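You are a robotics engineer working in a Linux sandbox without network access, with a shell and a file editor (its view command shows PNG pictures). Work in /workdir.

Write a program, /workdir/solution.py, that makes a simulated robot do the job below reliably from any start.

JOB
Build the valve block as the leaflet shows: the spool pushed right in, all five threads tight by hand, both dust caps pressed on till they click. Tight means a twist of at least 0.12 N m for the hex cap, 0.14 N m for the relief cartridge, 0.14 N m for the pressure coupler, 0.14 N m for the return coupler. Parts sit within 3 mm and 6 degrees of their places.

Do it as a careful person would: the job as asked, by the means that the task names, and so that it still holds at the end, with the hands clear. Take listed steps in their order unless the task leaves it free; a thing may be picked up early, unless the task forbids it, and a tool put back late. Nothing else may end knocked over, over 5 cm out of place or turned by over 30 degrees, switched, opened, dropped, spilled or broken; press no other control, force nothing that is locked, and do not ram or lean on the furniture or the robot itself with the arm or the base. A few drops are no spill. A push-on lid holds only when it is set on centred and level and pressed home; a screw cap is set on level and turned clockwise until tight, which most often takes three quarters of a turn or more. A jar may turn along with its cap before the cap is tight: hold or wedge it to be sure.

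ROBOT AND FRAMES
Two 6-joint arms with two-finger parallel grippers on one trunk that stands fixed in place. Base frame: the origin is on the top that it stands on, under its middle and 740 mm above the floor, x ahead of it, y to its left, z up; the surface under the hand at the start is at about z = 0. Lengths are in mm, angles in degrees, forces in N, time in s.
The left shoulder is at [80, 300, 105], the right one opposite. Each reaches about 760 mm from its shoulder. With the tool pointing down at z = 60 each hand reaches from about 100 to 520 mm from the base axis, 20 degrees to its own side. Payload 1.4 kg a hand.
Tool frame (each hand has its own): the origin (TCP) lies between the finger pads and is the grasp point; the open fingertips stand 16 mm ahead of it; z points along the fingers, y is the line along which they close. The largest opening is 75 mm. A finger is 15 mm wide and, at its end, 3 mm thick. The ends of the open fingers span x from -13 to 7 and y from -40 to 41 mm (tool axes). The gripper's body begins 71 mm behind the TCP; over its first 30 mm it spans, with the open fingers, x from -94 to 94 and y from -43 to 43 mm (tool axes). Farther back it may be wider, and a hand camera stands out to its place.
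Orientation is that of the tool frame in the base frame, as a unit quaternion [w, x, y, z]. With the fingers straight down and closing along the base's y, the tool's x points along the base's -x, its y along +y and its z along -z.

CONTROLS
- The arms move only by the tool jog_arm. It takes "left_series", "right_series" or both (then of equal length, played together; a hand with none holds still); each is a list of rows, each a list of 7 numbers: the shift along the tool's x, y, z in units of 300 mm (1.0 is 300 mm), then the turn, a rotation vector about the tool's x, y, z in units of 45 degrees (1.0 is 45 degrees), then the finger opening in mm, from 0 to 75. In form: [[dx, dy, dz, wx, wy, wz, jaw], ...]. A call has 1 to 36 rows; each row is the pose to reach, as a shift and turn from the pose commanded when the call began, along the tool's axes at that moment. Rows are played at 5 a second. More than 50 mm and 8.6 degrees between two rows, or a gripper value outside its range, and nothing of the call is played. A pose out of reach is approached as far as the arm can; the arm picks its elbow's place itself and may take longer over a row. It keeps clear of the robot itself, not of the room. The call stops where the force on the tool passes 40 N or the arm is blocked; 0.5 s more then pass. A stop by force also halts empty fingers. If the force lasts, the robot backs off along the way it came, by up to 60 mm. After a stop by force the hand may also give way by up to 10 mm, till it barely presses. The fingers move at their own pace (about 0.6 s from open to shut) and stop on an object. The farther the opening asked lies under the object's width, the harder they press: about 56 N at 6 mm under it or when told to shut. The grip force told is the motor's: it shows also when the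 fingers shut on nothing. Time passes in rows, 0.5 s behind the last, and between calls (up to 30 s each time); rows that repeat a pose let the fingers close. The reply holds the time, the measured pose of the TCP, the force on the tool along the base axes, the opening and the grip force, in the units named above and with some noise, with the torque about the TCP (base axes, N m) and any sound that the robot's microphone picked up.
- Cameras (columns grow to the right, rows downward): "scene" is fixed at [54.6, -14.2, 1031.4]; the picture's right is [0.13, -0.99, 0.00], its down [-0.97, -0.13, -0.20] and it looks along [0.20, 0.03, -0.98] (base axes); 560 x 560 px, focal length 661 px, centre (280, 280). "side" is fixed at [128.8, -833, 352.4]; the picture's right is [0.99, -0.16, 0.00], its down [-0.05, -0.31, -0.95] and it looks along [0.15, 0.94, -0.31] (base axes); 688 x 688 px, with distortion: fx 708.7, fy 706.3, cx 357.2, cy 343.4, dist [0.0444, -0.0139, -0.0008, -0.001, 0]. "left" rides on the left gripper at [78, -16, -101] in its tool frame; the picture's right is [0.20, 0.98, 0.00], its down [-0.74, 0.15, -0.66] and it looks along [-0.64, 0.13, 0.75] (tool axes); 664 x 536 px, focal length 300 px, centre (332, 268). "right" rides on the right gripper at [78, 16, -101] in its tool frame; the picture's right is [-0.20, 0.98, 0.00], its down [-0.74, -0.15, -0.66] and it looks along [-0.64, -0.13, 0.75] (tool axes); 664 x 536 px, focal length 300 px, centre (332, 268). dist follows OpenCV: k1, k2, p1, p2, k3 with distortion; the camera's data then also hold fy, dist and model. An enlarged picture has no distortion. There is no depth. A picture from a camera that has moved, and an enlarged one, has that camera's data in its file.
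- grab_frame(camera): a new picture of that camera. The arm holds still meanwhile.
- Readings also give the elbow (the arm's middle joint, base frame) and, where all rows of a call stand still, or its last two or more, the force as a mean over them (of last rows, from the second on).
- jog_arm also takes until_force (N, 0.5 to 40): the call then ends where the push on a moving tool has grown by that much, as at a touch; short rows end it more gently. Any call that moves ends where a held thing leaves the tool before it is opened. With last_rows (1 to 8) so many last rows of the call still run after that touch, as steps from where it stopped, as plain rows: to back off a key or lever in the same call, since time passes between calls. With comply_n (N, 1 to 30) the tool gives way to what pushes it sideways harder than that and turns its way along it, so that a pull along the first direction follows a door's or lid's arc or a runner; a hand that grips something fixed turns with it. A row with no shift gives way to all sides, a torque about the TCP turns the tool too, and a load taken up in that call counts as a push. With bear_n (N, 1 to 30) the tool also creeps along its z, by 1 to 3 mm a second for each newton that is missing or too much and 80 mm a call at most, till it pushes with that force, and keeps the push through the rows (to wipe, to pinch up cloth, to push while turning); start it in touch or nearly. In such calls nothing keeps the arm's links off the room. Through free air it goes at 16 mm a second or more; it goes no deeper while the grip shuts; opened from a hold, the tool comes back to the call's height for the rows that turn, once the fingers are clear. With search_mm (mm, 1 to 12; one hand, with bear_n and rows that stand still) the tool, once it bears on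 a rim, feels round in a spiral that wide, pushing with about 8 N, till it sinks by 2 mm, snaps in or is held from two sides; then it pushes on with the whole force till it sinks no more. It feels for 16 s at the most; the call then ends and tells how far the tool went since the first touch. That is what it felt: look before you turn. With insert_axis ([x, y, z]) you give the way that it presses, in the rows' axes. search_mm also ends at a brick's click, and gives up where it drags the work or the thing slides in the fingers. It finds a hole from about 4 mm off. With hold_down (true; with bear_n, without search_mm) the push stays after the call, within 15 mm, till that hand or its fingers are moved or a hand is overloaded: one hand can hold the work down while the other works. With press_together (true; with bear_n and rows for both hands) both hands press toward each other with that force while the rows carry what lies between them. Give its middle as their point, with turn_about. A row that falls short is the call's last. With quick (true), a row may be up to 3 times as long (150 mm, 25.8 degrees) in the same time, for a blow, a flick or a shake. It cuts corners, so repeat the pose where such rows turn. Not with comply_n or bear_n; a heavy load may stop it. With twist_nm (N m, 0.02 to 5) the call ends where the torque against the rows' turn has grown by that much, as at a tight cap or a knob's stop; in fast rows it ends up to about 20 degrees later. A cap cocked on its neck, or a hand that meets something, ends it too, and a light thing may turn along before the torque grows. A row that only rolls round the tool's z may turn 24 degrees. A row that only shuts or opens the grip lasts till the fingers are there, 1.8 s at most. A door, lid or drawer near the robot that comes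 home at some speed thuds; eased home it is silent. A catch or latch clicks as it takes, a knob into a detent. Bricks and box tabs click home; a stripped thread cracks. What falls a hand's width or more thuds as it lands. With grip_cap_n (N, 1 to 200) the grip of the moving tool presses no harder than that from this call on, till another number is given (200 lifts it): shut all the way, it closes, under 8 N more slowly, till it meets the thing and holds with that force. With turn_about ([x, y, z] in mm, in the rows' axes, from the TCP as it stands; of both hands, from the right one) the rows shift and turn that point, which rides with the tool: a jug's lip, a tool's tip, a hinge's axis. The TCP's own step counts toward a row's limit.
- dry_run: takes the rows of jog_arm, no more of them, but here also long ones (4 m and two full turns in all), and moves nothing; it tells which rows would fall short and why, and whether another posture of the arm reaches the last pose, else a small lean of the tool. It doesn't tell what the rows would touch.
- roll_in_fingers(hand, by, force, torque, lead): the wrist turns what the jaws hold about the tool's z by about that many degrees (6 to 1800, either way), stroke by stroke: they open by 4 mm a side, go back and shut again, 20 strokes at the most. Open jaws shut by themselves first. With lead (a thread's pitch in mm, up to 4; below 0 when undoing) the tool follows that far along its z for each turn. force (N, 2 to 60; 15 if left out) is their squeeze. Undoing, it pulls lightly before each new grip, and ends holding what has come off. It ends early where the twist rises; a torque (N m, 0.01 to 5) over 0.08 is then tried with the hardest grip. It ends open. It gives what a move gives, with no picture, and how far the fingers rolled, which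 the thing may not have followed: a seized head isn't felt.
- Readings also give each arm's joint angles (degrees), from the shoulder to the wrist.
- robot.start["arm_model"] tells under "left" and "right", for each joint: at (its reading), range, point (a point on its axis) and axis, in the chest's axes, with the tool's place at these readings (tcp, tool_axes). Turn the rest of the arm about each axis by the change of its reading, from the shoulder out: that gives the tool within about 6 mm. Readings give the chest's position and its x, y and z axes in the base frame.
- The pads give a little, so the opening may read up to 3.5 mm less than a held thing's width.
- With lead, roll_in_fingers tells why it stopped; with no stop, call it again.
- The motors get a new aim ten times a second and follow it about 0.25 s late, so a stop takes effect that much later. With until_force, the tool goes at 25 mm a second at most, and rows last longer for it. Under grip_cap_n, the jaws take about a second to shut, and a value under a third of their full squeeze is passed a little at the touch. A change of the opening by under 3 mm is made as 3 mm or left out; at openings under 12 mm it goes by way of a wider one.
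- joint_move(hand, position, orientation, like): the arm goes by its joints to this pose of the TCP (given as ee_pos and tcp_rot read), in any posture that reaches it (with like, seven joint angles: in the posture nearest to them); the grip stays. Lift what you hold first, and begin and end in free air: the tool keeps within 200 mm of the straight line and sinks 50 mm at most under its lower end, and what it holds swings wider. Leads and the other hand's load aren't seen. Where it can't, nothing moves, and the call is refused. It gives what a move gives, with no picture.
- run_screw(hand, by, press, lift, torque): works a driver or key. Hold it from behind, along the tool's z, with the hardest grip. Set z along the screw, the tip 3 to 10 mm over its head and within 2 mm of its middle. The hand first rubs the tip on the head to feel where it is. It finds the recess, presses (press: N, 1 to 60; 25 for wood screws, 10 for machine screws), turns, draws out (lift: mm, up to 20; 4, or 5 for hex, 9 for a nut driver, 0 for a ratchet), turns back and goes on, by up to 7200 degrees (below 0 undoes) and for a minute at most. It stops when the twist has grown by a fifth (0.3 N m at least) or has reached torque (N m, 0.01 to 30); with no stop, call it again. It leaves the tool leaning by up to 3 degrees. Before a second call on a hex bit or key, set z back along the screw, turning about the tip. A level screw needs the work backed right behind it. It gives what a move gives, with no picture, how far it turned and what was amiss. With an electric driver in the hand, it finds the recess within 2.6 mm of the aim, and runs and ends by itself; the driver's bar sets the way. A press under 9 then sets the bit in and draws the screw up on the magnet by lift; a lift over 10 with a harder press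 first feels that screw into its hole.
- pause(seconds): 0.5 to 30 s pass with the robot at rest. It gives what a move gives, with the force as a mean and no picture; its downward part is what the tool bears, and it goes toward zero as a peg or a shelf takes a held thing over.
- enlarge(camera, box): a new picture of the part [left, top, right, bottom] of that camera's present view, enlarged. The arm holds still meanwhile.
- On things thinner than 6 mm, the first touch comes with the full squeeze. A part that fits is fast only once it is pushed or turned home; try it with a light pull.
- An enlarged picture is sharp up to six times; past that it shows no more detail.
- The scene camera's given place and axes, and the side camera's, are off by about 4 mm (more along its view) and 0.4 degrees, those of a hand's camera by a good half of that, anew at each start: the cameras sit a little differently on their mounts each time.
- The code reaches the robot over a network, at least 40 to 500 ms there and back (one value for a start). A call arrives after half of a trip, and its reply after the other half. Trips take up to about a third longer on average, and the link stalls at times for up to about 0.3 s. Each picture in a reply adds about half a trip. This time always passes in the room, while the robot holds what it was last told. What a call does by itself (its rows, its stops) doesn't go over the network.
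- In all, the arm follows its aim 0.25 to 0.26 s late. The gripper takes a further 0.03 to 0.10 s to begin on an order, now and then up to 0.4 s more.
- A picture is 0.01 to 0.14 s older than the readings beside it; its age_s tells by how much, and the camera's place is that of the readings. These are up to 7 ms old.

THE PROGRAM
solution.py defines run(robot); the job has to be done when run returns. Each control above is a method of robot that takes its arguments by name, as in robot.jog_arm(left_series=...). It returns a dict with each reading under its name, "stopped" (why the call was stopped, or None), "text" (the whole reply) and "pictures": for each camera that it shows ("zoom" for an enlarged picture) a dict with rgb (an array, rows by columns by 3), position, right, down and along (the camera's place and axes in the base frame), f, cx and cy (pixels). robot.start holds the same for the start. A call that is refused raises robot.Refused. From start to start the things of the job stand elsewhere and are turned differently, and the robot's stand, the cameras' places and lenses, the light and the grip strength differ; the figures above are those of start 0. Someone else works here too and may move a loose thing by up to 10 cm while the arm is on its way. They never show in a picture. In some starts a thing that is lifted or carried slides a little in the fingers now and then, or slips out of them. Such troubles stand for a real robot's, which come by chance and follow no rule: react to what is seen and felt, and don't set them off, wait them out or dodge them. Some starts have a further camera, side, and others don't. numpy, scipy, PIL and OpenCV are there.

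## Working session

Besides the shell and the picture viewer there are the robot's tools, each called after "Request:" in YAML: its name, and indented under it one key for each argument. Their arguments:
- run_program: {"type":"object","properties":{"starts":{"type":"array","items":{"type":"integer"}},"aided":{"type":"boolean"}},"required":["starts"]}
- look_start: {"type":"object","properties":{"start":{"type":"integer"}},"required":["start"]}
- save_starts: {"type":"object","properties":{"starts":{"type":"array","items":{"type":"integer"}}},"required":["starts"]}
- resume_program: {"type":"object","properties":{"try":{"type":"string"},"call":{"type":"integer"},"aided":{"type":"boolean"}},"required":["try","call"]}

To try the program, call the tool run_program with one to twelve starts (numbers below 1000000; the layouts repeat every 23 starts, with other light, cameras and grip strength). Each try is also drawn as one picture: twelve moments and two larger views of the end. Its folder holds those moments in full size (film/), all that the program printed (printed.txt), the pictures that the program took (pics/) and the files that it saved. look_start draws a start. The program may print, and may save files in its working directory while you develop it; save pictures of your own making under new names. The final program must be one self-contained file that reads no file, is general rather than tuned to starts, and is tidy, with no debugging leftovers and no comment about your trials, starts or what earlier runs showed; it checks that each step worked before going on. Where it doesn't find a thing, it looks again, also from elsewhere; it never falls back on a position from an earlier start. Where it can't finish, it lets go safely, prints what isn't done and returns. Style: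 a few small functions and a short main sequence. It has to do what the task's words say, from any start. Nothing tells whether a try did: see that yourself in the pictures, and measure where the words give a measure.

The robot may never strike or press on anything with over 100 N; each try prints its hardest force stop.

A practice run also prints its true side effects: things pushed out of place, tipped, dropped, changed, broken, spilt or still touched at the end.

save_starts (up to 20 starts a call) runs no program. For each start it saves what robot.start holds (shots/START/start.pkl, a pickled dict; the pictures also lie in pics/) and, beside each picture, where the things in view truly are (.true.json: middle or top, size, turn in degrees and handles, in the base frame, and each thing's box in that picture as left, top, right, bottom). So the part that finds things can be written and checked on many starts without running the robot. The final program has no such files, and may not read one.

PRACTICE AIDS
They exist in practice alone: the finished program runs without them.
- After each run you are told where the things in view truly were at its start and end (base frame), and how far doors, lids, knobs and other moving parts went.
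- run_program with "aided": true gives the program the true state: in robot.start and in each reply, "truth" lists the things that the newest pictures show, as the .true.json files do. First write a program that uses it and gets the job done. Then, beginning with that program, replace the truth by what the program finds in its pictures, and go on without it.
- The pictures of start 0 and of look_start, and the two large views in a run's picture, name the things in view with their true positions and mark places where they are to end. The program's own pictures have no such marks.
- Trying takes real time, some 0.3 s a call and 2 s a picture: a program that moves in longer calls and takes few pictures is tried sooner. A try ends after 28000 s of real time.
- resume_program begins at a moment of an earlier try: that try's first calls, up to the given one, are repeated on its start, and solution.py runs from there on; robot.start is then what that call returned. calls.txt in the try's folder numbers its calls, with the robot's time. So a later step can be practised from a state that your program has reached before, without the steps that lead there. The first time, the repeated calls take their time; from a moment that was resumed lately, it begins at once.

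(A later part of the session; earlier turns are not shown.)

```bash
cd /workdir; cat src/e_shapes.py src/f_block.py src/g_parts.py
```

```text
# ---------------------------------------------------------------- the parts' shapes

STEEL, BLACK, BRASS, YELLOW, RED, BLUE = range(6)
ROUND, HEX = 0, 1


class Shape:
    """A turned part, standing on its frame's origin as it does in the block."""

    def __init__(self, name, rests, waist, *sections):
        """rests: the tilts at which it can lie. waist: how low the fingertips come on it.

        Sections, from the foot up: length, radius (to the flats), finish, form, bevels below and above."""
        self.name, self.rests, self.waist, rows, z = name, rests, waist, [], 0
        for length, radius, finish, form, below, above in sections:
            ends = (z + 1e-3, radius - below), (z + below + 2e-3, radius), (z + length - above - 1e-3, radius)
            rows += [(*end, finish, form) for end in ends + ((z + length, radius - above),)]
            z += length
        self.z, self.r, self.finish, self.form = np.array(rows).T
        self.length, self.widest = z, (self.r * (1 + 0.155 * self.form)).max()
        self.girth, self.flats = 2 * self.radius(waist + 5, 30), np.interp(waist + 5, self.z, self.form) > 0.5
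        self.hull = self.surface(self.z[:, None], np.arange(0, 360, 30)).reshape(-1, 3)
        self.hull = self.hull[ConvexHull(self.hull).vertices]

    def middle(self, place):
        return place[..., :3, 3] + place[..., :3, 2] * self.length / 2

    def radius(self, z, angle):
        """Flats face the frame's y axis."""
        corner = 1 / np.cos(np.radians(angle % 60 - 30)) - 1
        return np.interp(z, self.z, self.r, -1, -1) * (1 + np.interp(z, self.z, self.form) * corner)

    def surface(self, z, angle):
        r = self.radius(z, angle)
        return np.stack([r * np.cos(np.radians(angle)), r * np.sin(np.radians(angle)), z + 0 * r], -1)

    def in_sight(self, points, eye):
        """Which of its points the part doesn't hide itself."""
        rays = points[:, None] + np.geomspace(0.7, 50, 22)[:, None] * unit(eye - points)[:, None]
        angles = np.degrees(np.arctan2(rays[..., 1], rays[..., 0]))
        return (norm(rays[..., :2]) > self.radius(rays[..., 2], angles) - 0.05).all(1)

    def edges(self, eye):
        """Points and tangents of the rims and outlines that show from there."""
        rims = self.z[np.r_[True, np.hypot(np.diff(self.z), np.diff(self.r)) > 0.3]][:, None]
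        angles = np.arange(5, 360, 10)
        points = [self.surface(rims, angles)]
        tangents = [self.surface(rims, angles + 1) - self.surface(rims, angles - 1)]
        z = np.arange(0.6, self.length, 0.8)
        z = z[np.abs(z[:, None] - self.z).min(1) > 0.25]
        hexagon = np.interp(z, self.z, self.form) > 0.5
        touch = np.arccos(np.minimum(self.radius(z[~hexagon], 30) / norm(eye[:2]), 1))[:, None] * [-1, 1]
        for heights, angles in (z[~hexagon], np.degrees(np.arctan2(eye[1], eye[0]) + touch)), (z[hexagon], np.arange(6) * 60):
            points.append(self.surface(heights[:, None], angles))
            tangents.append(self.surface(heights[:, None] + 0.1, angles) - points[-1])
        points, tangents = (np.vstack([v.reshape(-1, 3) for v in lists]) for lists in (points, tangents))
        shown = self.in_sight(points, eye)
        return points[shown], unit(tangents[shown])

    def skin(self, eye):
        """Points all over the side that shows from there, and their finishes."""
        points = self.surface(np.arange(1, self.length, 2.5)[:, None], np.arange(0, 360, 24)).reshape(-1, 3)
        faces = [self.surface(z, np.arange(0, 360, 24)) * (k, k, 1) for z in self.z[[0, -1]] for k in (0.4, 0.8)]
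        points = np.vstack([points, *faces])
        points = points[self.in_sight(points, eye)]
        return points, self.finish[np.searchsorted(self.z, points[:, 2] - 1e-4)].astype(int)

    def resting(self, tilt, yaw):
        """Its pose on the plane z = 0, with its middle over the origin."""
        place = spin(Z, yaw) @ spin(X, tilt) @ pose(-self.length / 2 * Z)
        return pose(-carry(place, self.hull)[:, 2].min() * Z) @ place


POPPET = Shape("poppet", (0, 90, 180), 8, (5.6, 7.55, STEEL, ROUND, 3, 0), (1, 7.55, BLACK, ROUND, 0, 0),
               (6.1, 7.55, STEEL, ROUND, 0, 0), (1, 7.55, BLACK, ROUND, 0, 0), (4.3, 7.55, STEEL, ROUND, 0, 0.6))
SPRING = Shape("spring", (0, 90), 6, (15, 7, BRASS, ROUND, 0, 0))
HEX_CAP = Shape("hex cap", (0, 64, 180), 11, (9, 7.4, BLACK, ROUND, 1, 0), (10, 11, BLACK, HEX, 1, 1))
CARTRIDGE = Shape("relief cartridge", (0, 90), 43, (4, 8.4, STEEL, ROUND, 1, 0), (2.2, 8.9, BLACK, ROUND, 0, 0),
                  (5.8, 8.4, STEEL, ROUND, 0, 0), (8, 9.3, STEEL, ROUND, 0, 0), (14, 13, STEEL, HEX, 1, 0.7),
                  (14, 9, STEEL, ROUND, 0, 0), (10, 9.5, YELLOW, ROUND, 0, 1.5))
PRESSURE = Shape("pressure coupler", (0, 90), 31.5, (10, 6.4, STEEL, ROUND, 1, 0), (12, 12, STEEL, HEX, 1, 1),
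                 (7, 11, STEEL, ROUND, 0, 1), (6, 8, STEEL, ROUND, 0, 0), (2.5, 8, BLACK, ROUND, 0, 0),
                 (6.5, 8, STEEL, ROUND, 0, 1.5))
RETURN = Shape("return coupler", (0, 88, 180), 40, (10, 8.4, BRASS, ROUND, 1, 0), (12, 13.5, BRASS, HEX, 1.2, 0.6),
               (16, 12, BRASS, ROUND, 0, 0), (16, 14.4, BRASS, ROUND, 1, 1))
SPOOL = Shape("spool", (90,), 87, (14, 7, STEEL, ROUND, 1, 0), *[(6, 4.7, STEEL, ROUND, 0, 0), (12, 7, STEEL, ROUND, 0, 0)] * 2,
              (6, 4.7, STEEL, ROUND, 0, 0), (14, 7, STEEL, ROUND, 0, 0), (4, 10, STEEL, ROUND, 0, 0.5),
              (10, 5, STEEL, ROUND, 0, 0), (22, 12, BLACK, ROUND, 2, 2))
RED_CAP = Shape("red dust cap", (0, 90, 180), 7, (18, 11.9, RED, ROUND, 0, 1))
BLUE_CAP = Shape("blue dust cap", (0, 61, 180), 12, (10, 7.5, BLUE, ROUND, 1, 0), (12, 12.9, BLUE, ROUND, 0, 1))


# ---------------------------------------------------------------- seeing the block

def block_edges(eye):
    """Edges on the block that face the eye: points, tangents (brighter on their right), channel, chamfer's foot."""
    edges = []
    angles = np.linspace(0, 2 * np.pi, 40, endpoint=False)
    ring = np.c_[np.cos(angles), np.sin(angles), 0 * angles]
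    for x, y, radius in PORTS.values():
        edges.append((ring * radius + (x, y, BLOCK[2]), ring, 0, -0.8 * (ring + Z)))
    for channel, (port, radius) in enumerate(RINGS.items(), 1):
        middle = (*PORTS[port][:2], BLOCK[2])
        edges += [(ring * (radius + side * 1.25) + middle, -side * ring, channel, 0 * ring) for side in (-1, 1)]
    for out, along in ((X, Y), (-X, Y), (Y, X), (-Y, X)):
        points = (out / 2 + np.linspace(-0.46, 0.46, 40)[:, None] * along + Z) * BLOCK - 0.5 * out
        edges.append((points, np.tile(-out, (40, 1)), 0, np.tile(0.5 * (out - Z), (40, 1))))
    edges = [(points, np.cross(Z, normals), channel, feet) for points, normals, channel, feet in edges]
    if unit(eye - BORE[:3, 3])[0] > 0.6:
        turn = BORE[:3, :3].T
        edges += [(carry(BORE, 8.3 * ring), np.cross(Z, ring) @ turn, 0, -0.8 * (ring + Z) @ turn)] * 2
    points, tangents, channels, feet = zip(*edges)
    return np.vstack(points), np.vstack(tangents), np.repeat(channels, 40), np.vstack(feet)


def block_channels(rgb):
    """Brightness, redness and blueness."""
    return np.stack([rgb.min(-1), rgb[..., 0] - rgb[..., 1], rgb[..., 2] - rgb[..., 0]], -1)


def fit_block(picture, block, spread):
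    """Fits the block's pose to a picture, from a guess that is good to about spread (mm, degrees).

    Returns the pose, the information on its twist, and the share of the edges in view that were met."""
    points, tangents, channels, feet = block_edges((inv(block) @ picture.camera)[:3, 3])
    image = block_channels(blur(picture.rgb, 0.7))
    prior, guess = np.repeat(spread, 3) ** -2.0, block @ pose(BLOCK * Z)
    top, points = guess, points - BLOCK * Z
    scale = picture.focal[0] / norm(top[:3, 3] - picture.camera[:3, 3])
    for reach in np.maximum(np.geomspace(min(2.5 * spread[0], 6) * scale, 0.8 * scale, 7), 2):
        pixels, across = crosswise(picture, carry(top, points), tangents @ top[:3, :3].T)
        steps = np.arange(-reach - 1, reach + 1.1, 0.5)
        values = sample(image, pixels[:, None] + steps[:, None] * across[:, None])[np.arange(len(points)), :, channels]
        place, height = peak(values[:, 2:] - values[:, :-2])
        miss = steps[1] + place / 2
        to_foot = ((picture.project(carry(top, points + feet)) - pixels) * across).sum(1)
        miss = np.where(np.abs(miss - to_foot) < np.abs(miss), miss - to_foot, miss)
        in_view = picture.shows(pixels, reach) & ~picture.hides(carry(top, points))
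        slopes, noise, step = pull(picture, top, points, across), max(reach / 6, 0.3), np.zeros(6)
        for _ in range(5):
            weights = in_view * (height > 4) / (noise ** 2 + (miss - slopes @ step) ** 2) / 10
            info = slopes.T * weights @ slopes
            step = np.linalg.solve(info + np.diag(prior), slopes.T @ (weights * miss) - prior * twist(inv(guess) @ top))
        top = top @ pose(step[:3], step[3:])
    met = in_view & (height > 4) & (np.abs(miss - slopes @ step) < 2 * noise)
    return top @ pose(-BLOCK * Z), info, met.sum() / max(in_view.sum(), 150)


def spot_block(picture, around, span, turns):
    """Searches a square of the bench for the block's top. Returns its match (0 to 1) and pose."""
    cell = 2.0
    axis = np.arange(-span, span + 1, cell)
    grid = np.stack(np.meshgrid(axis, axis, [BLOCK[2]]), -1)[:, :, 0]
    pixels = picture.project(carry(around, grid))
    rgb = sample(blur(picture.rgb, 0.8), pixels)
    plan = block_channels(rgb) / (blur(rgb.mean(-1), 6)[..., None] + 30)
    plan = (plan - blur(plan, 3)) * picture.shows(pixels)[..., None]
    best = (0, around)
    for turn in turns:
        local = carry(spin(Z, -turn), np.stack(np.meshgrid(*[np.arange(-90, 91, cell)] * 2, [0]), -1)[:, :, 0])[..., :2]
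        pattern = (np.abs(local) < BLOCK[:2] / 2).all(-1)[..., None] * np.array([0.6, 0.1, -0.1])
        for x, y, radius in PORTS.values():
            pattern[norm(local - (x, y)) < radius, 0] = 0
        for port, colour in zip(RINGS, ((0.2, 0.9, -0.9), (0.2, -0.1, 0.7))):
            pattern[np.abs(norm(local - PORTS[port][:2]) - RINGS[port]) < 1.5] = colour
        pattern = blur(pattern.astype(np.float32), 0.8)
        pattern -= blur(pattern, 3)
        mask = (np.abs(local) < BLOCK[:2] / 2 + 2).all(-1).astype(np.float32)
        energy = cv2.matchTemplate((blur(plan, 0.6) ** 2).sum(-1), mask, cv2.TM_CCORR) + 1
        pattern *= mask[..., None]
        match = cv2.matchTemplate(blur(plan, 0.6), pattern, cv2.TM_CCORR) / np.sqrt(energy * (pattern ** 2).sum())
        _, score, _, (col, row) = cv2.minMaxLoc(match)
        if score > best[0]:
            best = score, around @ pose((axis[col] + 90, axis[row] + 90, 0), Z * turn)
    return best


# ---------------------------------------------------------------- seeing the parts

def grain(image):
    """The direction of an image's edges as doubled angles; faint edges count nearly as much as strong ones."""
    slope = cv2.Sobel(image, cv2.CV_32F, 1, 0) + 1j * cv2.Sobel(image, cv2.CV_32F, 0, 1)
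    energy = (np.abs(slope) ** 2).sum(-1)
    field = (slope ** 2).sum(-1) / (energy + 12 * np.quantile(energy, 0.3) + 1e-6)
    return np.dstack([field.real, field.imag]).astype(np.float32)


def doubled(normals):
    return np.stack([normals[..., 0] ** 2 - normals[..., 1] ** 2, 2 * normals[..., 0] * normals[..., 1]], -1)


def outline(picture, shape, place):
    """A part's edges that show in a picture: points in its frame, pixels and normals."""
    points, tangents = shape.edges((inv(place) @ picture.camera)[:3, 3])
    pixels, across = crosswise(picture, carry(place, points), tangents @ place[:3, :3].T)
    shown = picture.shows(pixels) & ~picture.hides(carry(place, points))
    return points[shown], pixels[shown], across[shown]


def fit_part(pictures, shape, guess, spread, axes=np.eye(4), search=2.0):
    """Fits a part's pose to pictures. spread: how far its middle may be off, as a twist in these axes.

    Returns the pose, and how well its edges are met (0 to 1)."""
    middle = pose(shape.middle(guess), twist(axes)[3:])
    prior, frame, inner = np.array(spread, float) ** -2, middle, inv(middle) @ guess
    scales = [p.focal[0] / norm(middle[:3, 3] - p.camera[:3, 3]) for p in pictures]
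    images = [blur(np.sqrt(p.rgb), max(0.1 * scale, 0.8)) for p, scale in zip(pictures, scales)]
    steps = np.linspace(-2, 2, 41)
    for reach in np.geomspace(search, 0.3, 7):
        slopes, misses, trust = [], [], []
        for picture, image, scale in zip(pictures, images, scales):
            points, pixels, across = outline(picture, shape, frame @ inner)
            lines = pixels[:, None] + reach * scale * steps[:, None] * across[:, None]
            change = norm(sample(image, lines + across[:, None]) - sample(image, lines - across[:, None]))
            crest = np.pad((change[:, 1:-1] >= change[:, 2:]) & (change[:, 1:-1] >= change[:, :-2]), ((0, 0), (1, 1)))
            merit = crest * change ** 2 / (change ** 2 + 0.3 ** 2) * np.exp(-steps ** 2 / 2)
            slopes.append(pull(picture, frame, carry(inner, points), across) / scale)
            misses.append(reach * steps[merit.argmax(1)])
            trust.append(merit.max(1))
        slopes, misses, trust, step = *map(np.concatenate, (slopes, misses, trust)), np.zeros(6)
        for _ in range(5):
            weights = trust / ((reach / 3) ** 2 + (misses - slopes @ step) ** 2) / 15
            step = np.linalg.solve(slopes.T * weights @ slopes + np.diag(prior),
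                                   slopes.T @ (weights * misses) - prior * twist(inv(middle) @ frame))
        frame = frame @ pose(step[:3], step[3:])
    met = []
    for picture, image in zip(pictures, images):
        _, pixels, across = outline(picture, shape, frame @ inner)
        met.append((sample(grain(image), pixels) * doubled(across)).sum(1))
    return frame @ inner, np.concatenate(met).sum() / max(sum(map(len, met)), 40)
```

```bash
cd /workdir; cat src/h_bench.py src/i_plan.py
```

```text
# ---------------------------------------------------------------- the bench: what is where, and ways round it

DOWN = spin(Y, 180)
MAST = [solid(pose((0, 0, 35)), (90, 90, 70), 45), solid(pose((0, 0, 60), Y * -18) @ pose(Z * 250), (64, 64, 500), 32)]


class Part:
    """A part as it was last seen; host is the part that it is to go on, if any."""

    def __init__(self, shape, place):
        self.shape, self.place, self.held, self.host = shape, place, False, None

    def middle(self):
        return self.shape.middle(self.place)

    def solids(self):
        radius, length = self.shape.widest, self.shape.length
        return [solid(self.place @ pose(length / 2 * Z), (2 * radius, 2 * radius, length), radius)]


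class Bench:
    """What is known of the bench, and the arms' ways over it."""

    def __init__(self, robot):
        self.robot = robot
        self.arms = [Arm(robot, "left"), Arm(robot, "right")]
        self.block, self.leaflet, self.parts = None, None, []

    def obstacles(self, without=()):
        solids = list(MAST)
        if self.block is not None:
            solids += [solid(self.block @ pose((x, y, size[2] / 2)), size) for (x, y), size in FIXTURES]
        if self.leaflet is not None:
            solids.append(solid(self.leaflet @ spin(X, -LEAN) @ pose((0, 50, 150)), (460, 130, 340)))
        return solids + [s for part in self.parts if part not in without and not part.held for s in part.solids()]

    def clearance(self, arm, q, opening, solids, load=None):
        """Least gap of the fingers (and their load), and of the rest of the arm, in each of the postures (n, 6)."""
        frames = arm.fix @ arm.frames(q)
        fingers = finger_outline(opening)
        fingers = carry(frames[:, 6], fingers if load is None else np.vstack([fingers, load]))
        links, _, radii = arm.balls
        balls = arm.ball_middles(frames)
        hand, trunk = links >= 3, links <= 1
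        other = self.arms[arm is self.arms[0]]
        others = other.ball_middles(other.frames(other.q))
        body = [(np.minimum(distance(balls[:, links > 1], solids), balls[:, links > 1, 2]) - radii[links > 1]).min(1),
                (norm(balls[:, hand, None] - balls[:, None, trunk]) - radii[hand, None] - radii[trunk]).min((1, 2)) - 5,
                (norm(fingers[:, ::3, None] - balls[:, None, trunk]) - radii[trunk]).min((1, 2)) - 5,
                (norm(balls[:, links > 1, None] - others) - radii[links > 1, None] - radii).min((1, 2)) - 25]
        return np.minimum(distance(fingers, solids), fingers[..., 2]).min(1), np.min(body, 0)

    def roomy(self, arm, q, margin=15):
        """Which of the postures (..., 6) keep that far from everything."""
        flat = q.reshape(-1, 6)
        free = arm.leeway(flat) > 0
        if free.any():
            gaps = self.clearance(arm, flat[free], arm.opening, self.obstacles(), arm.load)
            free[free] = np.min(gaps, 0) > np.broadcast_to(margin, q.shape[:-1]).ravel()[free]
        return free.reshape(q.shape[:-1])

    def route(self, arm, goal):
        """Corners of a way through free air to a posture, direct or by a detour."""
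        ends = np.array([arm.joints, goal])
        gaps = np.min(self.clearance(arm, ends, arm.opening, self.obstacles(), arm.load), 0)
        share = np.linspace(0, 1, 21)[1:-1]
        margins = [np.minimum(gap - 1 + 60 * share, 18) for gap in gaps]
        if self.roomy(arm, ends[0] + share[:, None] * (goal - ends[0]), np.minimum(margins[0], margins[1][::-1])).all():
            return ends
        for spread in (12, 25, 50):
            vias = ends[0] + RANDOM.uniform(0, 1, (400, 1)) * (goal - ends[0]) + RANDOM.normal(0, spread, (400, 6))
            vias = vias[self.roomy(arm, vias, 25)]
            lengths = (norm((vias[:, None] - ends) * [3, 3, 3, 1.5, 1.5, 1])).sum(1)
            for via in vias[np.argsort(lengths)[:80]]:
                if self.roomy(arm, ends[:, None] + share[:, None] * (via - ends[:, None]), margins).all():
                    return np.array([ends[0], via, goal])
        raise Setback(f"the {arm.name} arm finds no free way")

    def travel(self, arm, goal, opening=None):
        """Takes the arm through free air to a posture."""
        path = []
        for a, b in itertools.pairwise(self.route(arm, goal)):
            tools = arm.read_pose(np.linspace(a, b, 21))
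            steps = twist(inv(tools[:-1]) @ tools[1:])
            rows = int(20 * max(norm(steps[:, :3]).max() / 36, norm(steps[:, 3:]).max() / 7)) + 1
            path += list(np.linspace(a, b, rows + 1)[1:])
        arm.follow(path, opening)

    def viewpoints(self, arm, point, near, far, count=1500):
        """Free postures whose camera sees a point from that far, past the fingers; and the lines of sight."""
        azimuth, tilt, roll = RANDOM.uniform((0, 0, 0), (360, 50, 360), (count, 3)).T
        tools = spin(Z, azimuth) @ spin(Y, tilt) @ spin(Z, roll) @ DOWN
        sights = (tools @ arm.seat())[:, :3, :3] @ unit(np.array([0, -0.42, 1]))
        tools[:, :3, 3] = point - sights * RANDOM.uniform(near, far, (count, 1)) - tools[:, :3, :3] @ arm.seat()[:3, 3]
        q = arm.solve(tools)
        keep = (arm.leeway(q) > 4) & (sights[:, 2] < -0.45)
        keep[keep] = self.roomy(arm, q[keep], 20 if arm.sightings else 45)
        return q[keep], sights[keep]

    def sight_block(self, arm):
        """Looks at the block and improves the arm's model by it."""
        picture = arm.look(self.block[:3, 3] + BLOCK * Z, 190)
        seen = self.block
        if len(arm.sightings) < 4:
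            seen = spot_block(picture, seen, 140, range(-8, 9, 4))[1]
            seen = fit_block(picture, seen, (8, 4))[0]
        seen, info, met = fit_block(picture, seen, (2, 2))
        if met > 0.6:
            arm.learn(self.block, seen, info)
        return met > 0.6

    def register(self, arm, point):
        """Corrects what is left of the arm's error near a point on the block, as it stands now."""
        picture = arm.look(point, 130)
        if arm.load is not None:
            picture.screens.append(ConvexHull(carry(arm.tool(), arm.load)).equations)
        seen, _, met = fit_block(picture, self.block, (2, 0.7))
        self.last = picture, seen
        if met > 0.3:
            arm.fix = pose(point - carry(seen @ inv(self.block), point[None])[0]) @ arm.fix
        return met

    def calibrate(self, arm, views=8):
        """Looks at the block from postures that differ as much as they can."""
        tried = [arm.q]
        for _ in range(views + 4):
            q, _ = self.viewpoints(arm, self.block[:3, 3] + BLOCK * Z, 170, 330)
            if len(arm.sightings) >= views or not len(q):
                break
            novelty = norm((q[:, None] - np.array(tried)) * [1.5, 1.5, 1.5, 1.3, 1.3, 0.7]).min(1)
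            tried.append(q[np.argmax(np.minimum(novelty, 90) - 0.3 * np.abs(q - arm.q).max(1))])
            self.travel(arm, tried[-1])
            self.sight_block(arm)

    def park(self, arm):
        """Folds an arm up out of the other's way."""
        self.travel(arm, np.array([-arm.side * 25, -15, 85, 75, 0, 0]))


# ---------------------------------------------------------------- choosing grasps

PITCHES = np.array([0, *(side * p for p in (15, 30, 40, 45, 50, 55, 60, 70, 80, 90) for side in (1, -1))])
LIFT = pose(35 * Z)
PLAY = 12  # the fingers come at a part this much wider than it is


def grasps(shape):
    """The tool's pose on a part for each pitch: 0 is along its axis; above 0 the camera is toward its top."""
    turned = spin(Y, PITCHES) @ DOWN
    corners = carry(turned, np.array([[6.5, 0, TIP], [-6, 0, TIP]]))
    reach = np.where(np.abs(PITCHES) < 20, 6.2, min(shape.widest - 2.5, 7))
    beyond = np.where(PITCHES < 0, corners[..., 0].max(1) - reach, corners[..., 0].min(1) + reach)
    return pose(np.c_[-beyond, 0 * beyond, shape.waist - corners[..., 2].min(1)]) @ turned


def rolls(shape, place):
    """Turns about a part's axis at which it can be taken: on its flats, or else starting from level."""
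    level = np.degrees(np.arctan2(place[2, 1], place[2, 0]))
    return spin(Z, np.arange(0, 360, 60) if shape.flats else level + np.arange(0, 360, 15))


def strain(bench, arm, tools, opening, without, away=LIFT):
    """How awkward these poses of the tool, and the way up from them, are; infinite where they can't be had."""
    flat = tools.reshape(-1, 4, 4)
    q = arm.solve(np.array([flat, away @ flat]))
    leeway = arm.leeway(q).min(0)
    cost, able = np.full(len(flat), np.inf), leeway > 3
    if able.any():
        gaps = bench.clearance(arm, q[:, able].reshape(-1, 6), opening, bench.obstacles(without))
        fingers, body = np.reshape(gaps, (2, 2, -1)).min(1)
        tight = 6 * np.maximum(5 - fingers, 0) + 1.5 * np.maximum(20 - body, 0) + np.maximum(15 - leeway[able], 0)
        cost[able] = np.where((fingers > 0.8) & (body > 5), tight, np.inf)
    return cost.reshape(tools.shape[:-2])


def pick_costs(bench, arm, part, place):
    """For each pitch, the best tool pose to take a part at that place, and its cost."""
    tools = place @ rolls(part.shape, place) @ grasps(part.shape)[:, None]
    cost = strain(bench, arm, tools, part.shape.girth + PLAY, [part]) + 60 * np.abs(tools[..., 2, 1])
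    return tools[np.arange(len(tools)), cost.argmin(1)], cost.min(1)


def put_costs(bench, arm, part, goal, away):
    """For each pitch, the best tool pose to set a part at a goal, turned as it may be, and its cost."""
    tools = goal @ spin(Z, np.arange(0, 360, 10)) @ grasps(part.shape)[:, None]
    cost = strain(bench, arm, tools, part.shape.girth + 8, [part, part.host], away) + 60 * np.abs(tools[..., 2, 1])
    cost += 0.03 * np.nan_to_num(np.abs(arm.solve(tools)[..., 5]))
    return tools[np.arange(len(tools)), cost.argmin(1)], cost.min(1) + 0.4 * np.abs(PITCHES) + 15 * (PITCHES < -20)
```

```bash
cd /workdir; cat dev.py exp.py; cat solution.py; cat build.py; cat tmp/L
```

```text
import sys,pickle,time
from core import *
np.set_printoptions(precision=2,suppress=True,linewidth=220)
T0=time.time()
def log(*a):
    with open('log.txt','a') as f: print('%6.1f'%(time.time()-T0),*a,file=f)
def truth(r,name): return [t for t in r['truth'] if t['name']==name]
def setup(robot):
    b=Bench(robot);t=truth(robot.start,'valve block')[0]
    b.block=pose(np.array(t['centre'])*(X+Y),Z*t['yaw'])
    t=truth(robot.start,'leaflet')[0];b.leaflet=pose(np.array(t['centre'])*(X+Y),Z*t['yaw'])@pose(-96.5*Y)
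    return b
def shape_of(t):
    n=t['name']
    if n=='dust cap': return RED_CAP if t['size'][2]<20 else BLUE_CAP
    return {'poppet':POPPET,'poppet spring':SPRING,'hex cap':HEX_CAP,'relief cartridge':CARTRIDGE,'pressure coupler':PRESSURE,'return coupler':RETURN,'control spool':SPOOL}.get(n)
def truth_poses(t):
    s=shape_of(t)
    return [pose(t['centre'])@spin(Z,t['yaw'])@spin(X,k*t['tilt'])@pose(-s.length/2*Z) for k in ((1,-1) if t['tilt']>3 else (1,))]
def draw(p,shape=None,place=None,text='',path=None):
    im=(255*(p.rgb/255)**.75).astype(np.uint8)[:,:,::-1].copy()
    if shape is not None:
        for u in outline(p,shape,place)[1]: cv2.circle(im,tuple((u*16).round().astype(int)),20,(255,0,255),-1,cv2.LINE_AA,4)
    cv2.putText(im,text,(5,im.shape[0]-10),0,.8,(0,255,255),2)
    if path: cv2.imwrite(path,im)
    return im
def sheet(ims,path,cols=4,w=480):
    ims=[cv2.resize(i,(w,int(w*536/664)),interpolation=cv2.INTER_AREA) for i in ims];ims+=[ims[0]*0]*(-len(ims)%cols)
    cv2.imwrite(path,np.vstack([np.hstack(ims[i:i+cols]) for i in range(0,len(ims),cols)]))
class Fake:
    def __init__(s,n):
        s.start=pickle.load(open(f'/workdir/shots/{n}/start.pkl','rb'))
        import json,glob
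        tr={}
        for f in sorted(glob.glob(f'/workdir/shots/{n}/pics/*.true.json')):
            for t in [v for v in json.load(open(f)).values() if isinstance(v,list)][0]: tr[(t['name'],tuple(t['centre']))]=t
        s.start['truth']=list(tr.values())
    def joint_move(s,**k): return s.start
def add_parts(b,things):
    for t in things:
        if shape_of(t): p=Part(shape_of(t),truth_poses(t)[0]);p.truth=t;b.parts.append(p)
def port(b,n): return b.block@pose((*PORTS[n][:2],60))
from dev import *
import dev
N=[0]
def snap(p,shape,place,text,store=True):
    N[0]+=1;draw(p,shape,place,text,'d%03d.jpg'%N[0])
    if store:
        import copy;q=copy.copy(p);q.rgb=p.rgb.astype(np.uint8);pickle.dump((q,shape.name if shape else None,place,text),open('d%03d.pkl'%N[0],'wb'))
def tr(b,a,shape):
    r=b.robot.grab_frame(camera=a.name)
    return [(tuple(carry(inv(b.block),np.array([t['centre']]))[0].round(1).tolist()),t['tilt'],t['yaw']) for t in r['truth'] if shape_of(t) is shape]
def use(b,a):
    o=b.arms[a is b.arms[0]]
    if np.abs(o.q-[-o.side*25,-15,85,75,0,0]).max()>5: b.park(o)
def view(b,a,point,near_q,near=150,far=210):
    q,s=b.viewpoints(a,point,near,far)
    b.travel(a,q[(np.abs(q-near_q).max(1)+40*s[:,2]).argmin()])
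def examine(b,part):
    for a in sorted(b.arms,key=lambda a:norm(a.foot[:3,3]-part.middle())):
        use(b,a);view(b,a,part.middle(),a.q);break
    p=a.look(part.middle(),part.shape.length*1.3+15)
    res=[fit_part([p],part.shape,g,(3,3,1,2,2,8)) for g in truth_poses(part.truth)]
    part.place,met=max(res,key=lambda r:r[1]);snap(p,part.shape,part.place,'exam %.2f'%met);return p
def in_hand(b,a,part):
    s=part.shape;g=a.tool()@a.hold;p=a.look(s.middle(g),s.length*1.2+15)
    f,met=fit_part([p],s,g,(2,1,2,1,4,1.5),a.tool());h=inv(a.tool())@f
    log('  in hand',round(met,2),s.middle(h)-s.middle(a.hold),twist(h@inv(a.hold))[3:],'w',a.width);a.hold=h;snap(p,s,f,'hand %.2f'%met)
def fetch(b,part,goal,away):
    first=examine(b,part);s=part.shape;opts=[]
    for a in b.arms:
        o=b.arms[a is b.arms[0]];keep=o.q;o.q=np.array([-o.side*25,-15,85,75,0,0.])
        t1,c1=pick_costs(b,a,part,part.place);t2,c2=put_costs(b,a,part,goal,away);o.q=keep;k=(c1+c2).argmin();opts.append(((c1+c2)[k],a,k,t1[k],t2[k]))
    cost,a,k,take,put=min(opts,key=lambda o:o[0]);log(s.name,a.name,PITCHES[k],cost)
    if not np.isfinite(cost): raise Setback('no grasp')
    use(b,a);a.fix=np.eye(4);b.travel(a,a.solve(LIFT@take),s.girth+PLAY)
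    p=a.look(part.middle(),s.length*1.3+15);old=part.place
    part.place,met=fit_part([p],s,old,(2,2,.7,1,1,3));snap(p,s,part.place,'pre %.2f'%met);log('  pre',round(met,2),part.middle()-s.middle(old))
    take=align(old,part.place)@inv(old)@take
    a.glide(take,8);a.settle(take,1.0);a.hold=inv(a.tool())@part.place;a.grip(0,30);log('  grip',a.width,a.reply[a.name+'_finger_force'])
    part.held=True;a.glide(LIFT@a.tool(),10);in_hand(b,a,part);a.load=carry(a.hold,s.hull[::4]);a.opening_real=a.width
    return a,put
def insert(b,a,part,mouth,put,goal,depth):
    s=part.shape;out=mouth[:3,2]
    hover=pose(mouth[:3,3]+out*8-goal[:3,3])@put
    b.travel(a,a.solve(hover));met=b.register(a,mouth[:3,3]);log('  reg',round(met,2),a.fix[:3,3]);in_hand(b,a,part)
    at=align(a.tool()@a.hold,mouth)@inv(a.hold)
    where=lambda:twist(inv(mouth)@align(mouth,a.tool()@a.hold))
    for attempt in range(4):
        a.glide(pose(out*2.5)@at,4);a.settle(pose(out*2.5)@at,.7,a.hold[:3,3],1-.7*np.abs(out));log('  above',where())
        for d in np.arange(0,depth+.1,3 if depth<20 else 10):
            a.glide(pose(-out*d)@at,1.5 if depth<20 else 3);log('  down',d,where(),a.reply[a.name+'_force'],sound(a))
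            if -where()[2]<d-7: break
        if where()[2]<-1.5: break
    part.place=a.tool()@a.hold;return at
def sound(a):
    return [l for l in a.reply['text'].split('\n') if any(w in l.lower() for w in('sound','click','crack','thud','heard'))]
def release(b,a,part,away=pose(25*Z)):
    a.follow([a.joints]);a.grip(part.shape.girth+8);part.held=False;a.load=None;log('  released',sound(a))
    try: a.glide(away@a.tool(),8)
    except Setback as e: log(e);a.glide(pose(12*Z)@a.tool(),8)
    log('  truth',tr(b,a,part.shape));snap(a.look(part.middle(),80),part.shape,part.place,'left')
def stroke_plan(b,part,place,seg=np.arange(0,720,10)):
    best=None
    for a in b.arms:
        o=b.arms[a is b.arms[0]];keep=o.q;o.q=np.array([-o.side*25,-15,85,75,0,0.])
        for k in range(5):
            tools=place@spin(Z,-seg)@grasps(part.shape)[k];c=strain(b,a,tools,part.shape.girth+10,[part],pose(6*Z));q=a.solve(tools)
            for i in range(36):
                n=0
                while n<18 and np.isfinite(c[i+n:i+n+2]).all() and np.abs(q[i+n+1]-q[i+n]).max()<25: n+=1
                if n:
                    v=n*10-2*abs(PITCHES[k])-c[i:i+n+1].mean()
                    if best is None or v>best[0]: best=(v,a,k,seg[i],n*10)
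        o.q=keep
    return best[1:]
def screw(b,part,mouth,force,maxturn=3000):
    s=part.shape;a,k,a0,span=stroke_plan(b,part,align(part.place,mouth)@pose((inv(mouth)@part.place)[2,3]*Z));log('  strokes',a.name,PITCHES[k],a0,span)
    use(b,a);G=grasps(s)[k];frame=align(part.place,mouth);z=(inv(mouth)@part.place)[2,3]
    if s.flats: a0=np.ceil(a0/60)*60;span=span//60*60-60 if span<180 else 120
    T=lambda ang,z:frame@pose(z*Z)@spin(Z,-ang)@G
    b.travel(a,a.solve(T(a0,z+20)) if a.leeway(a.solve(T(a0,z+20)))>0 else a.solve(T(a0,z+12)),s.girth+12);b.register(a,mouth[:3,3])
    def see():
        g=frame@pose(z*Z);p=a.look(s.middle(g),s.length*1.2+15);res=[fit_part([p],s,g@spin(Z,r),(.7,.7,3,3,3,15)) for r in (0,20,40)];f,met=max(res,key=lambda r:r[1]);snap(p,s,f,'port %.2f'%met)
        log('  seen',round(met,2),twist(inv(mouth)@align(mouth,f)),'truth',tr(b,a,s));return f
    see();turned=0;done=False
    while turned<maxturn and not done:
        a.glide(T(a0,z),8);a.settle(T(a0,z),1);a.grip(0,force);z0=(inv(mouth)@a.tool()@inv(G))[2,3]
        for ang in np.arange(0,span,30):
            a.follow(a.solve(np.array([T(a0+ang+d,z-2-1.5*(ang+d)/360) for d in (7.5,15,22.5,30)])));turned+=30
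            lag=a.aim-a.q;tq=a.reply[a.name+'_ft_torque'];log('   t',turned,twist(inv(T(a0+ang+30,0))@a.tool()),'lag',lag[3:],tq[2],a.width,sound(a))
            if abs(lag[5])>2.5: done=True;break
        z+=(inv(mouth)@a.tool()@inv(G))[2,3]-z0 if 0 else 0
        a.follow([a.joints]);a.grip(s.widest*2+8)
        a.follow(a.solve(np.array([T(a0+d,z+2) for d in np.linspace(ang+30,0,int(span/7.5))])))
        z=(inv(mouth)@see())[2,3]
    part.place=frame@pose(z*Z);a.glide(T(a0,z+12),8)
def screw2(b,part,mouth,seat,forces=(15,30,200)):
    s=part.shape;a,k,a0,span=stroke_plan(b,part,align(part.place,mouth)@pose((inv(mouth)@part.place)[2,3]*Z));log('  strokes',a.name,PITCHES[k],a0,span)
    use(b,a);G=grasps(s)[k];frame=align(part.place,mouth);z=(inv(mouth)@part.place)[2,3]
    if s.flats: a0=np.ceil(a0/60)*60;span=120
    T=lambda ang,z:frame@pose(z*Z)@spin(Z,-ang)@G
    b.travel(a,a.solve(T(a0,z+20)) if a.leeway(a.solve(T(a0,z+20)))>0 else a.solve(T(a0,z+12)),s.girth+12);b.register(a,mouth[:3,3])
    a.glide(T(a0,z),8);a.settle(T(a0,z),1);forces=list(forces)
    for n in range(22):
        a.grip(0,forces[0]);hit=False;ang=0
        while ang<span:
            step=span if z>-seat+1.2 else 15
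            a.follow(a.solve(np.array([T(a0+ang+d,z-2-1.5*(ang+d)/360) for d in np.linspace(0,step,int(step/7.4)+1)[1:]])));ang+=step
            lag=a.aim-a.q;tq=a.reply[a.name+'_ft_torque'];snd=sound(a)
            if tq[2]>.13 or step>15 or snd: log('   t',n,ang,forces[0],'lag',lag[3:],tq[2],a.width,snd)
            hit=hit+(tq[2]>.16)
            if hit>=5: break
        a.follow([a.joints]);a.grip(s.widest*2+8);z=max(z-1.5*ang/360,-seat)
        a.follow(a.solve(np.array([T(a0+d,z) for d in np.linspace(ang,0,int(ang/7.4)+2)])))
        if step==15:
            g=frame@pose(z*Z);p=a.look(s.middle(g),s.length*1.2+15);res=[fit_part([p],s,g@spin(Z,r),(.3,.3,2,1,1,15)) for r in (0,20,40)];f,met=max(res,key=lambda r:r[1]);snap(p,s,f,'port %.2f'%met)
            log('  z',round(z,1),'seen',round(met,2),twist(inv(mouth)@align(mouth,f))[:3],'truth',tr(b,a,s))
            if s.flats: frame=align(f,mouth);frame=frame@spin(Z,60*round(twist(inv(frame)@align(T(0,0)@inv(G),mouth))[5]/60))
        if hit:
            forces.pop(0)
            if not forces: break
    part.place=frame@pose(z*Z);a.glide(T(a0,z+12),8)
def press(b,a,at,out,ds):
    for d in ds:
        a.glide(pose(-out*d)@at,1.5);log('  press',d,twist(inv(at)@a.tool()),a.reply[a.name+'_force'],sound(a))
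def snap_block(b):
    p,seen=b.last;im=draw(p);pts=carry(seen,block_edges((inv(seen)@p.camera)[:3,3])[0])
    for u in p.project(pts[~p.hides(pts)]): cv2.circle(im,tuple((u*16).round().astype(int)),20,(255,0,255),-1,cv2.LINE_AA,4)
    N[0]+=1;cv2.imwrite('d%03d.jpg'%N[0],im)
def insert2(b,a,part,mouth,put,goal,depth,hardest,wide=2.0):
    s=part.shape;out=mouth[:3,2]
    hover=pose(mouth[:3,3]+out*8-goal[:3,3])@put
    b.travel(a,a.solve(hover));met=b.register(a,mouth[:3,3]);snap_block(b);log('  reg',round(met,2),a.fix[:3,3]);in_hand(b,a,part)
    at=align(a.tool()@a.hold,mouth)@inv(a.hold)
    where=lambda:twist(inv(mouth)@align(mouth,a.tool()@a.hold)@pose(inv(align(mouth,a.tool()@a.hold))[:3,:3]@np.zeros(3)))
    a.glide(pose(out*2.5)@at,4);a.settle(pose(out*2.5)@at,.7,a.hold[:3,3],1-.7*np.abs(out));log('  above',where())
    force,stride,amp=0,4,0
    for n in range(40):
        before=-where()[2]
        if before>depth or force>hardest: break
        t=np.linspace(0,1,17 if amp else 7)[1:,None];ring=np.sin(np.pi*t)**.5*amp*(np.cos(4*np.pi*t)*mouth[:3,0]+np.sin(4*np.pi*t)*mouth[:3,1])
        a.follow(a.solve(pose(ring-out*(before+np.minimum(t*(4 if amp else 1),1)*stride))@at),push=-out*force)
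        gain=-where()[2]-before;log('  feed F',force,'stride',round(stride,1),'amp',amp,where()[:5],a.reply[a.name+'_force'],sound(a))
        stride=float(np.clip(1.5*gain,1.5,10))
        if gain<1: force+=1 if force<4 else 2;amp=min(amp+1.5,5) if -where()[2]<wide else 1.5
        else: amp=0
    part.place=a.tool()@a.hold;snap(a.look(part.middle(),s.length*1.2+15),s,part.place,'in');return at
def screw3(b,part,mouth,seat,twists):
    s=part.shape;a,k,a0,span=stroke_plan(b,part,align(part.place,mouth)@pose((inv(mouth)@part.place)[2,3]*Z));log('  strokes',a.name,PITCHES[k],a0,span)
    use(b,a);G=grasps(s)[k];frame=align(part.place,mouth);z=(inv(mouth)@part.place)[2,3]
    if s.flats: a0=np.ceil(a0/60)*60;span=120
    T=lambda ang,z:frame@pose(z*Z)@spin(Z,-ang)@G
    b.travel(a,a.solve(T(a0,z+20)) if a.leeway(a.solve(T(a0,z+20)))>0 else a.solve(T(a0,z+12)),s.girth+12);b.register(a,mouth[:3,3])
    a.glide(T(a0,z),8);a.settle(T(a0,z),1)
    ang=lambda:-twist(inv(frame)@align(a.tool()@inv(G),mouth)@spin(Z,a0+90))[5]+90
    for n in range(22):
        a.grip(0,20);stop=None
        try: a.follow(a.solve(np.array([T(a0+d,z-1.5-1.5*d/360) for d in np.linspace(0,span,int(span/7.4)+1)[1:]])),twist_nm=.06)
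        except Setback as e: stop=str(e)
        d=ang();log('   t',n,round(d,1),round(z,1),(a.aim-a.q)[5].round(2),a.reply[a.name+'_ft_torque'][2],a.width,sound(a),stop);z=max(z-1.5*d/360,-seat)
        if z<-seat+.5 and (stop or n>15 or hit): break
        hit=z<=-seat
        a.follow([a.joints]);a.grip(s.widest*2+8);a.follow(a.solve(np.array([T(a0+x,z) for x in np.linspace(d,0,int(abs(d)/7.4)+2)])))
    for tw in twists:
        d=ang()
        if d>span-25:
            back=60*int(d/60);a.grip(s.widest*2+8);a.follow(a.solve(np.array([T(a0+x,z) for x in np.linspace(d,d-back,int(back/7.4)+2)])));d-=back
        a.grip(0,200);stop=None;d=ang();r0=a.reply[a.name+'_ft_torque'][2]
        try: a.follow(a.solve(np.array([T(a0+d+x,z) for x in np.arange(1,31)])),twist_nm=tw)
        except Setback as e: stop=str(e)
        log('   twist',tw,round(d,1),round(ang(),1),(a.aim-a.q)[5].round(2),r0,a.reply[a.name+'_ft_torque'][2],a.width,a.reply[a.name+'_finger_force'],sound(a),stop,tr(b,a,s)[0]);a.follow([a.joints])
    a.grip(s.widest*2+8);part.place=frame@pose(z*Z);a.glide(pose(12*Z)@a.tool(),8)
import sys; sys.path.insert(0,'/workdir')
from exp import *
def run(robot):
    b=setup(robot);add_parts(b,robot.start['truth'])
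    for a in b.arms: b.park(a)
    for a in b.arms: b.calibrate(a);b.park(a)
    get=lambda s:[p for p in b.parts if p.shape is s and not hasattr(p,'done')][0]
    y=b.block[1,3]
    jobs=[(SPOOL,0,71,20),(HEX_CAP,'CV1',2,3,9)] if y>100 else [(SPOOL,0,71,20),(RETURN,'T',4,3,10),(BLUE_CAP,'T',11,22)] if y>0 else [(SPOOL,0,71,20),(PRESSURE,'P',4,3,10)]
    for s,n,depth,hardest,*seat in jobs:
        p=get(s);p.done=1;mouth=port(b,n) if n else b.block@BORE
        if s in (RED_CAP,BLUE_CAP): p.host=last;mouth=mouth@pose((last.shape.length-10)*Z)
        goal=mouth@pose(-depth*Z);last=p
        try:
            a,put=fetch(b,p,goal,pose((depth+8)*mouth[:3,2]));at=insert2(b,a,p,mouth,put,goal,depth,hardest,1.2 if s is HEX_CAP else 2.5)
            release(b,a,p)
            if seat: screw3(b,p,mouth,seat[0],(.1,.15,.2,.25,.3,.4,.6,.9,1.3,2,3) if s is not RETURN else (.1,.15,.2,.25,.3))
        except Setback as e: log('SETBACK',e)
import glob,sys
order=['a_geometry','a_things','b_picture','c_kinematics','d_arm','e_shapes','f_block','g_parts','h_bench','i_plan','j_job']
import os
s=''.join(open(f'/workdir/src/{n}.py').read() for n in order if os.path.exists(f'/workdir/src/{n}.py'))
open('/workdir/core.py','w').write(s)
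#!/bin/bash
sed 's/  */ /g; s/\[ /[/g; s/ \]/]/g; s/ \[\]//; s/^ //' /workdir/runs/$1/log.txt | cut -c1-${2:-150}
```

View /workdir/start0/pics/000_scene.png

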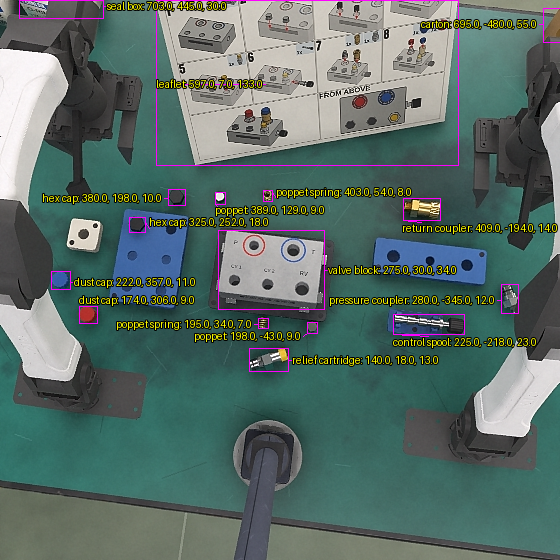

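```bash
cd /workdir; ls runs runs/012_start16 runs/008_start20 | head -120; ls shots/0 shots/0/pics; cat tmp/v6.py; cat lib.py | head -60
```

```text
runs:
003_start7
004_start0
005_start0
005_start1
005_start13
005_start3
006_start0
007_start0
008_start0
008_start20
009_start0
009_start20
010_start1
010_start16
011_start1
011_start13
011_start22
012_start11
012_start13
012_start16

runs/008_start20:
calls.txt
film
film.png
log.txt
out.pkl
pics
printed.txt
solution.py

runs/012_start16:
calls.txt
d001.jpg
d001.pkl
d002.jpg
d002.pkl
d003.jpg
d003.pkl
d004.jpg
d005.jpg
d005.pkl
d006.jpg
d006.pkl
d007.jpg
d007.pkl
d008.jpg
d008.pkl
d009.jpg
d009.pkl
d010.jpg
d010.pkl
d011.jpg
d012.jpg
d012.pkl
d013.jpg
d013.pkl
d014.jpg
d014.pkl
film
film.png
log.txt
pics
printed.txt
solution.py
shots/0:
pics
start.pkl

shots/0/pics:
000_left.json
000_left.png
000_left.true.json
000_right.json
000_right.png
000_right.true.json
000_scene.json
000_scene.png
000_scene.true.json
000_side.json
000_side.png
000_side.true.json
import sys; sys.path.insert(0,'/workdir')
from dev import *
for n in range(23):
    b=setup(Fake(n));add_parts(b,b.robot.start['truth']);t0=time.time();line=[]
    for a in b.arms: a.q=a.joints=np.array([-a.side * 25, -15, 85, 75, 0, 0.])
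    for p in b.parts:
        s=p.shape
        goal={POPPET:port(b,'CV1')@pose(-5*Z),SPRING:port(b,'CV1')@pose(-3*Z),HEX_CAP:port(b,'CV2')@pose(-5*Z),CARTRIDGE:port(b,'RV')@pose(-14*Z),PRESSURE:port(b,'P')@pose(-4*Z),RETURN:port(b,'T')@pose(-4*Z),SPOOL:b.block@BORE@pose(-70*Z),RED_CAP:port(b,'P')@pose(19*Z),BLUE_CAP:port(b,'T')@pose(34*Z)}[s]
        res=[]
        puts=[put_costs(b,a,p,goal)[1] for a in b.arms]
        for place in truth_poses(p.truth):
            c=np.array([pick_costs(b,a,p,place)[1]+put for a,put in zip(b.arms,puts)]);i,k=np.unravel_index(c.argmin(),c.shape)
            res.append('LR'[i]+'%d:%d'%(PITCHES[k],c[i,k]) if np.isfinite(c[i,k]) else '--')
        line.append(s.name[:4]+' '+'/'.join(res))
    print(n,round(time.time()-t0,1),' | '.join(line))
import numpy as np, pickle
from scipy.spatial.transform import Rotation as Rot
def T(R=np.eye(3),p=(0,0,0)):
    M=np.eye(4);M[:3,:3]=R;M[:3,3]=p;return M
def rv(v): return Rot.from_rotvec(np.radians(v)).as_matrix()
def q2R(q): return Rot.from_quat([q[1],q[2],q[3],q[0]]).as_matrix()
def R2q(R):
    q=Rot.from_matrix(R).as_quat();return [float(q[3]),float(q[0]),float(q[1]),float(q[2])]
def logR(R): return np.degrees(Rot.from_matrix(R).as_rotvec())
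DOWN=np.diag([-1.,1,-1])
IDX=[0,1,3,4,5,6]
class Kin:
    def __init__(s,start,side):
        m=start['arm_model'][side]
        s.at=np.array(m['at'])[IDX];s.rng=np.array(m['range'])[IDX]
        c=np.array(start['chest position'])
        s.pt=np.array(m['point'])[IDX]+c;a=np.array(m['axis'])[IDX];s.ax=a/np.linalg.norm(a,axis=1)[:,None]
        s.M=T(Rot.from_matrix(np.array(m['tool_axes']).T).as_matrix(),np.array(m['tcp'])+c)
    def fk(s,q,jac=False):
        A=np.eye(4);P=[];W=[]
        for i in range(6):
            P.append(A[:3,:3]@s.pt[i]+A[:3,3]);W.append(A[:3,:3]@s.ax[i])
            R=rv(s.ax[i]*(q[i]-s.at[i]));A=A@T(R,s.pt[i]-R@s.pt[i])
        X=A@s.M
        if not jac: return X
        P=np.array(P);W=np.array(W)
        return X,np.vstack([np.cross(W,X[:3,3]-P).T*np.pi/180,W.T]),P,W
    def ik(s,X,q):
        q=np.array(q,float)
        for i in range(60):
            Y,J,_,_=s.fk(q,True)
            e=np.r_[X[:3,3]-Y[:3,3],logR(X[:3,:3]@Y[:3,:3].T)]
            if np.abs(e).max()<1e-3:break
            d=np.linalg.solve(J.T@J+1e-3*np.eye(6),J.T@e);q+=d*min(1,20/np.abs(d).max())
        return q
def pose(r,side): return T(q2R(r[side+'_tcp_rot']),r[side+'_ee_pos'])
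def joints(r,side): return np.array(r[side+'_joint angles'])[IDX]
def rows_to(C,Xs,jaw):
    out=[]
    for X in Xs:
        D=np.linalg.inv(C)@X
        out.append([*(D[:3,3]/300),*(logR(D[:3,:3])/45),jaw])
    return [[float(v) for v in r] for r in out]
def interp(A,B,n):
    w=logR(B[:3,:3]@A[:3,:3].T)
    return [T(rv(w*k/n)@A[:3,:3],A[:3,3]+(B[:3,3]-A[:3,3])*k/n) for k in range(1,n+1)]
import cv2, json
def loadpic(path):
    path=path[:-4] if path.endswith('.png') else path
    d=json.load(open(path+'.json'));d={k:(np.array(v) if isinstance(v,list) else v) for k,v in d.items()}
    d['rgb']=cv2.imread(path+'.png')[:,:,::-1].copy();return d
def camT(p):
    return T(Rot.from_matrix(np.c_[p['right'],p['down'],p['along']]).as_matrix(),p['position'])
def proj(p,P,C=None):
    C=camT(p) if C is None else C
    v=(np.asarray(P,float)-C[:3,3])@C[:3,:3]
    x,y=v[...,0]/v[...,2],v[...,1]/v[...,2]
    if p.get('dist') is not None:
        k1,k2,p1,p2,k3=p['dist'];r=x*x+y*y;g=1+r*(k1+r*(k2+r*k3))
        x,y=x*g+2*p1*x*y+p2*(r+2*x*x),y*g+p1*(r+2*y*y)+2*p2*x*y
```

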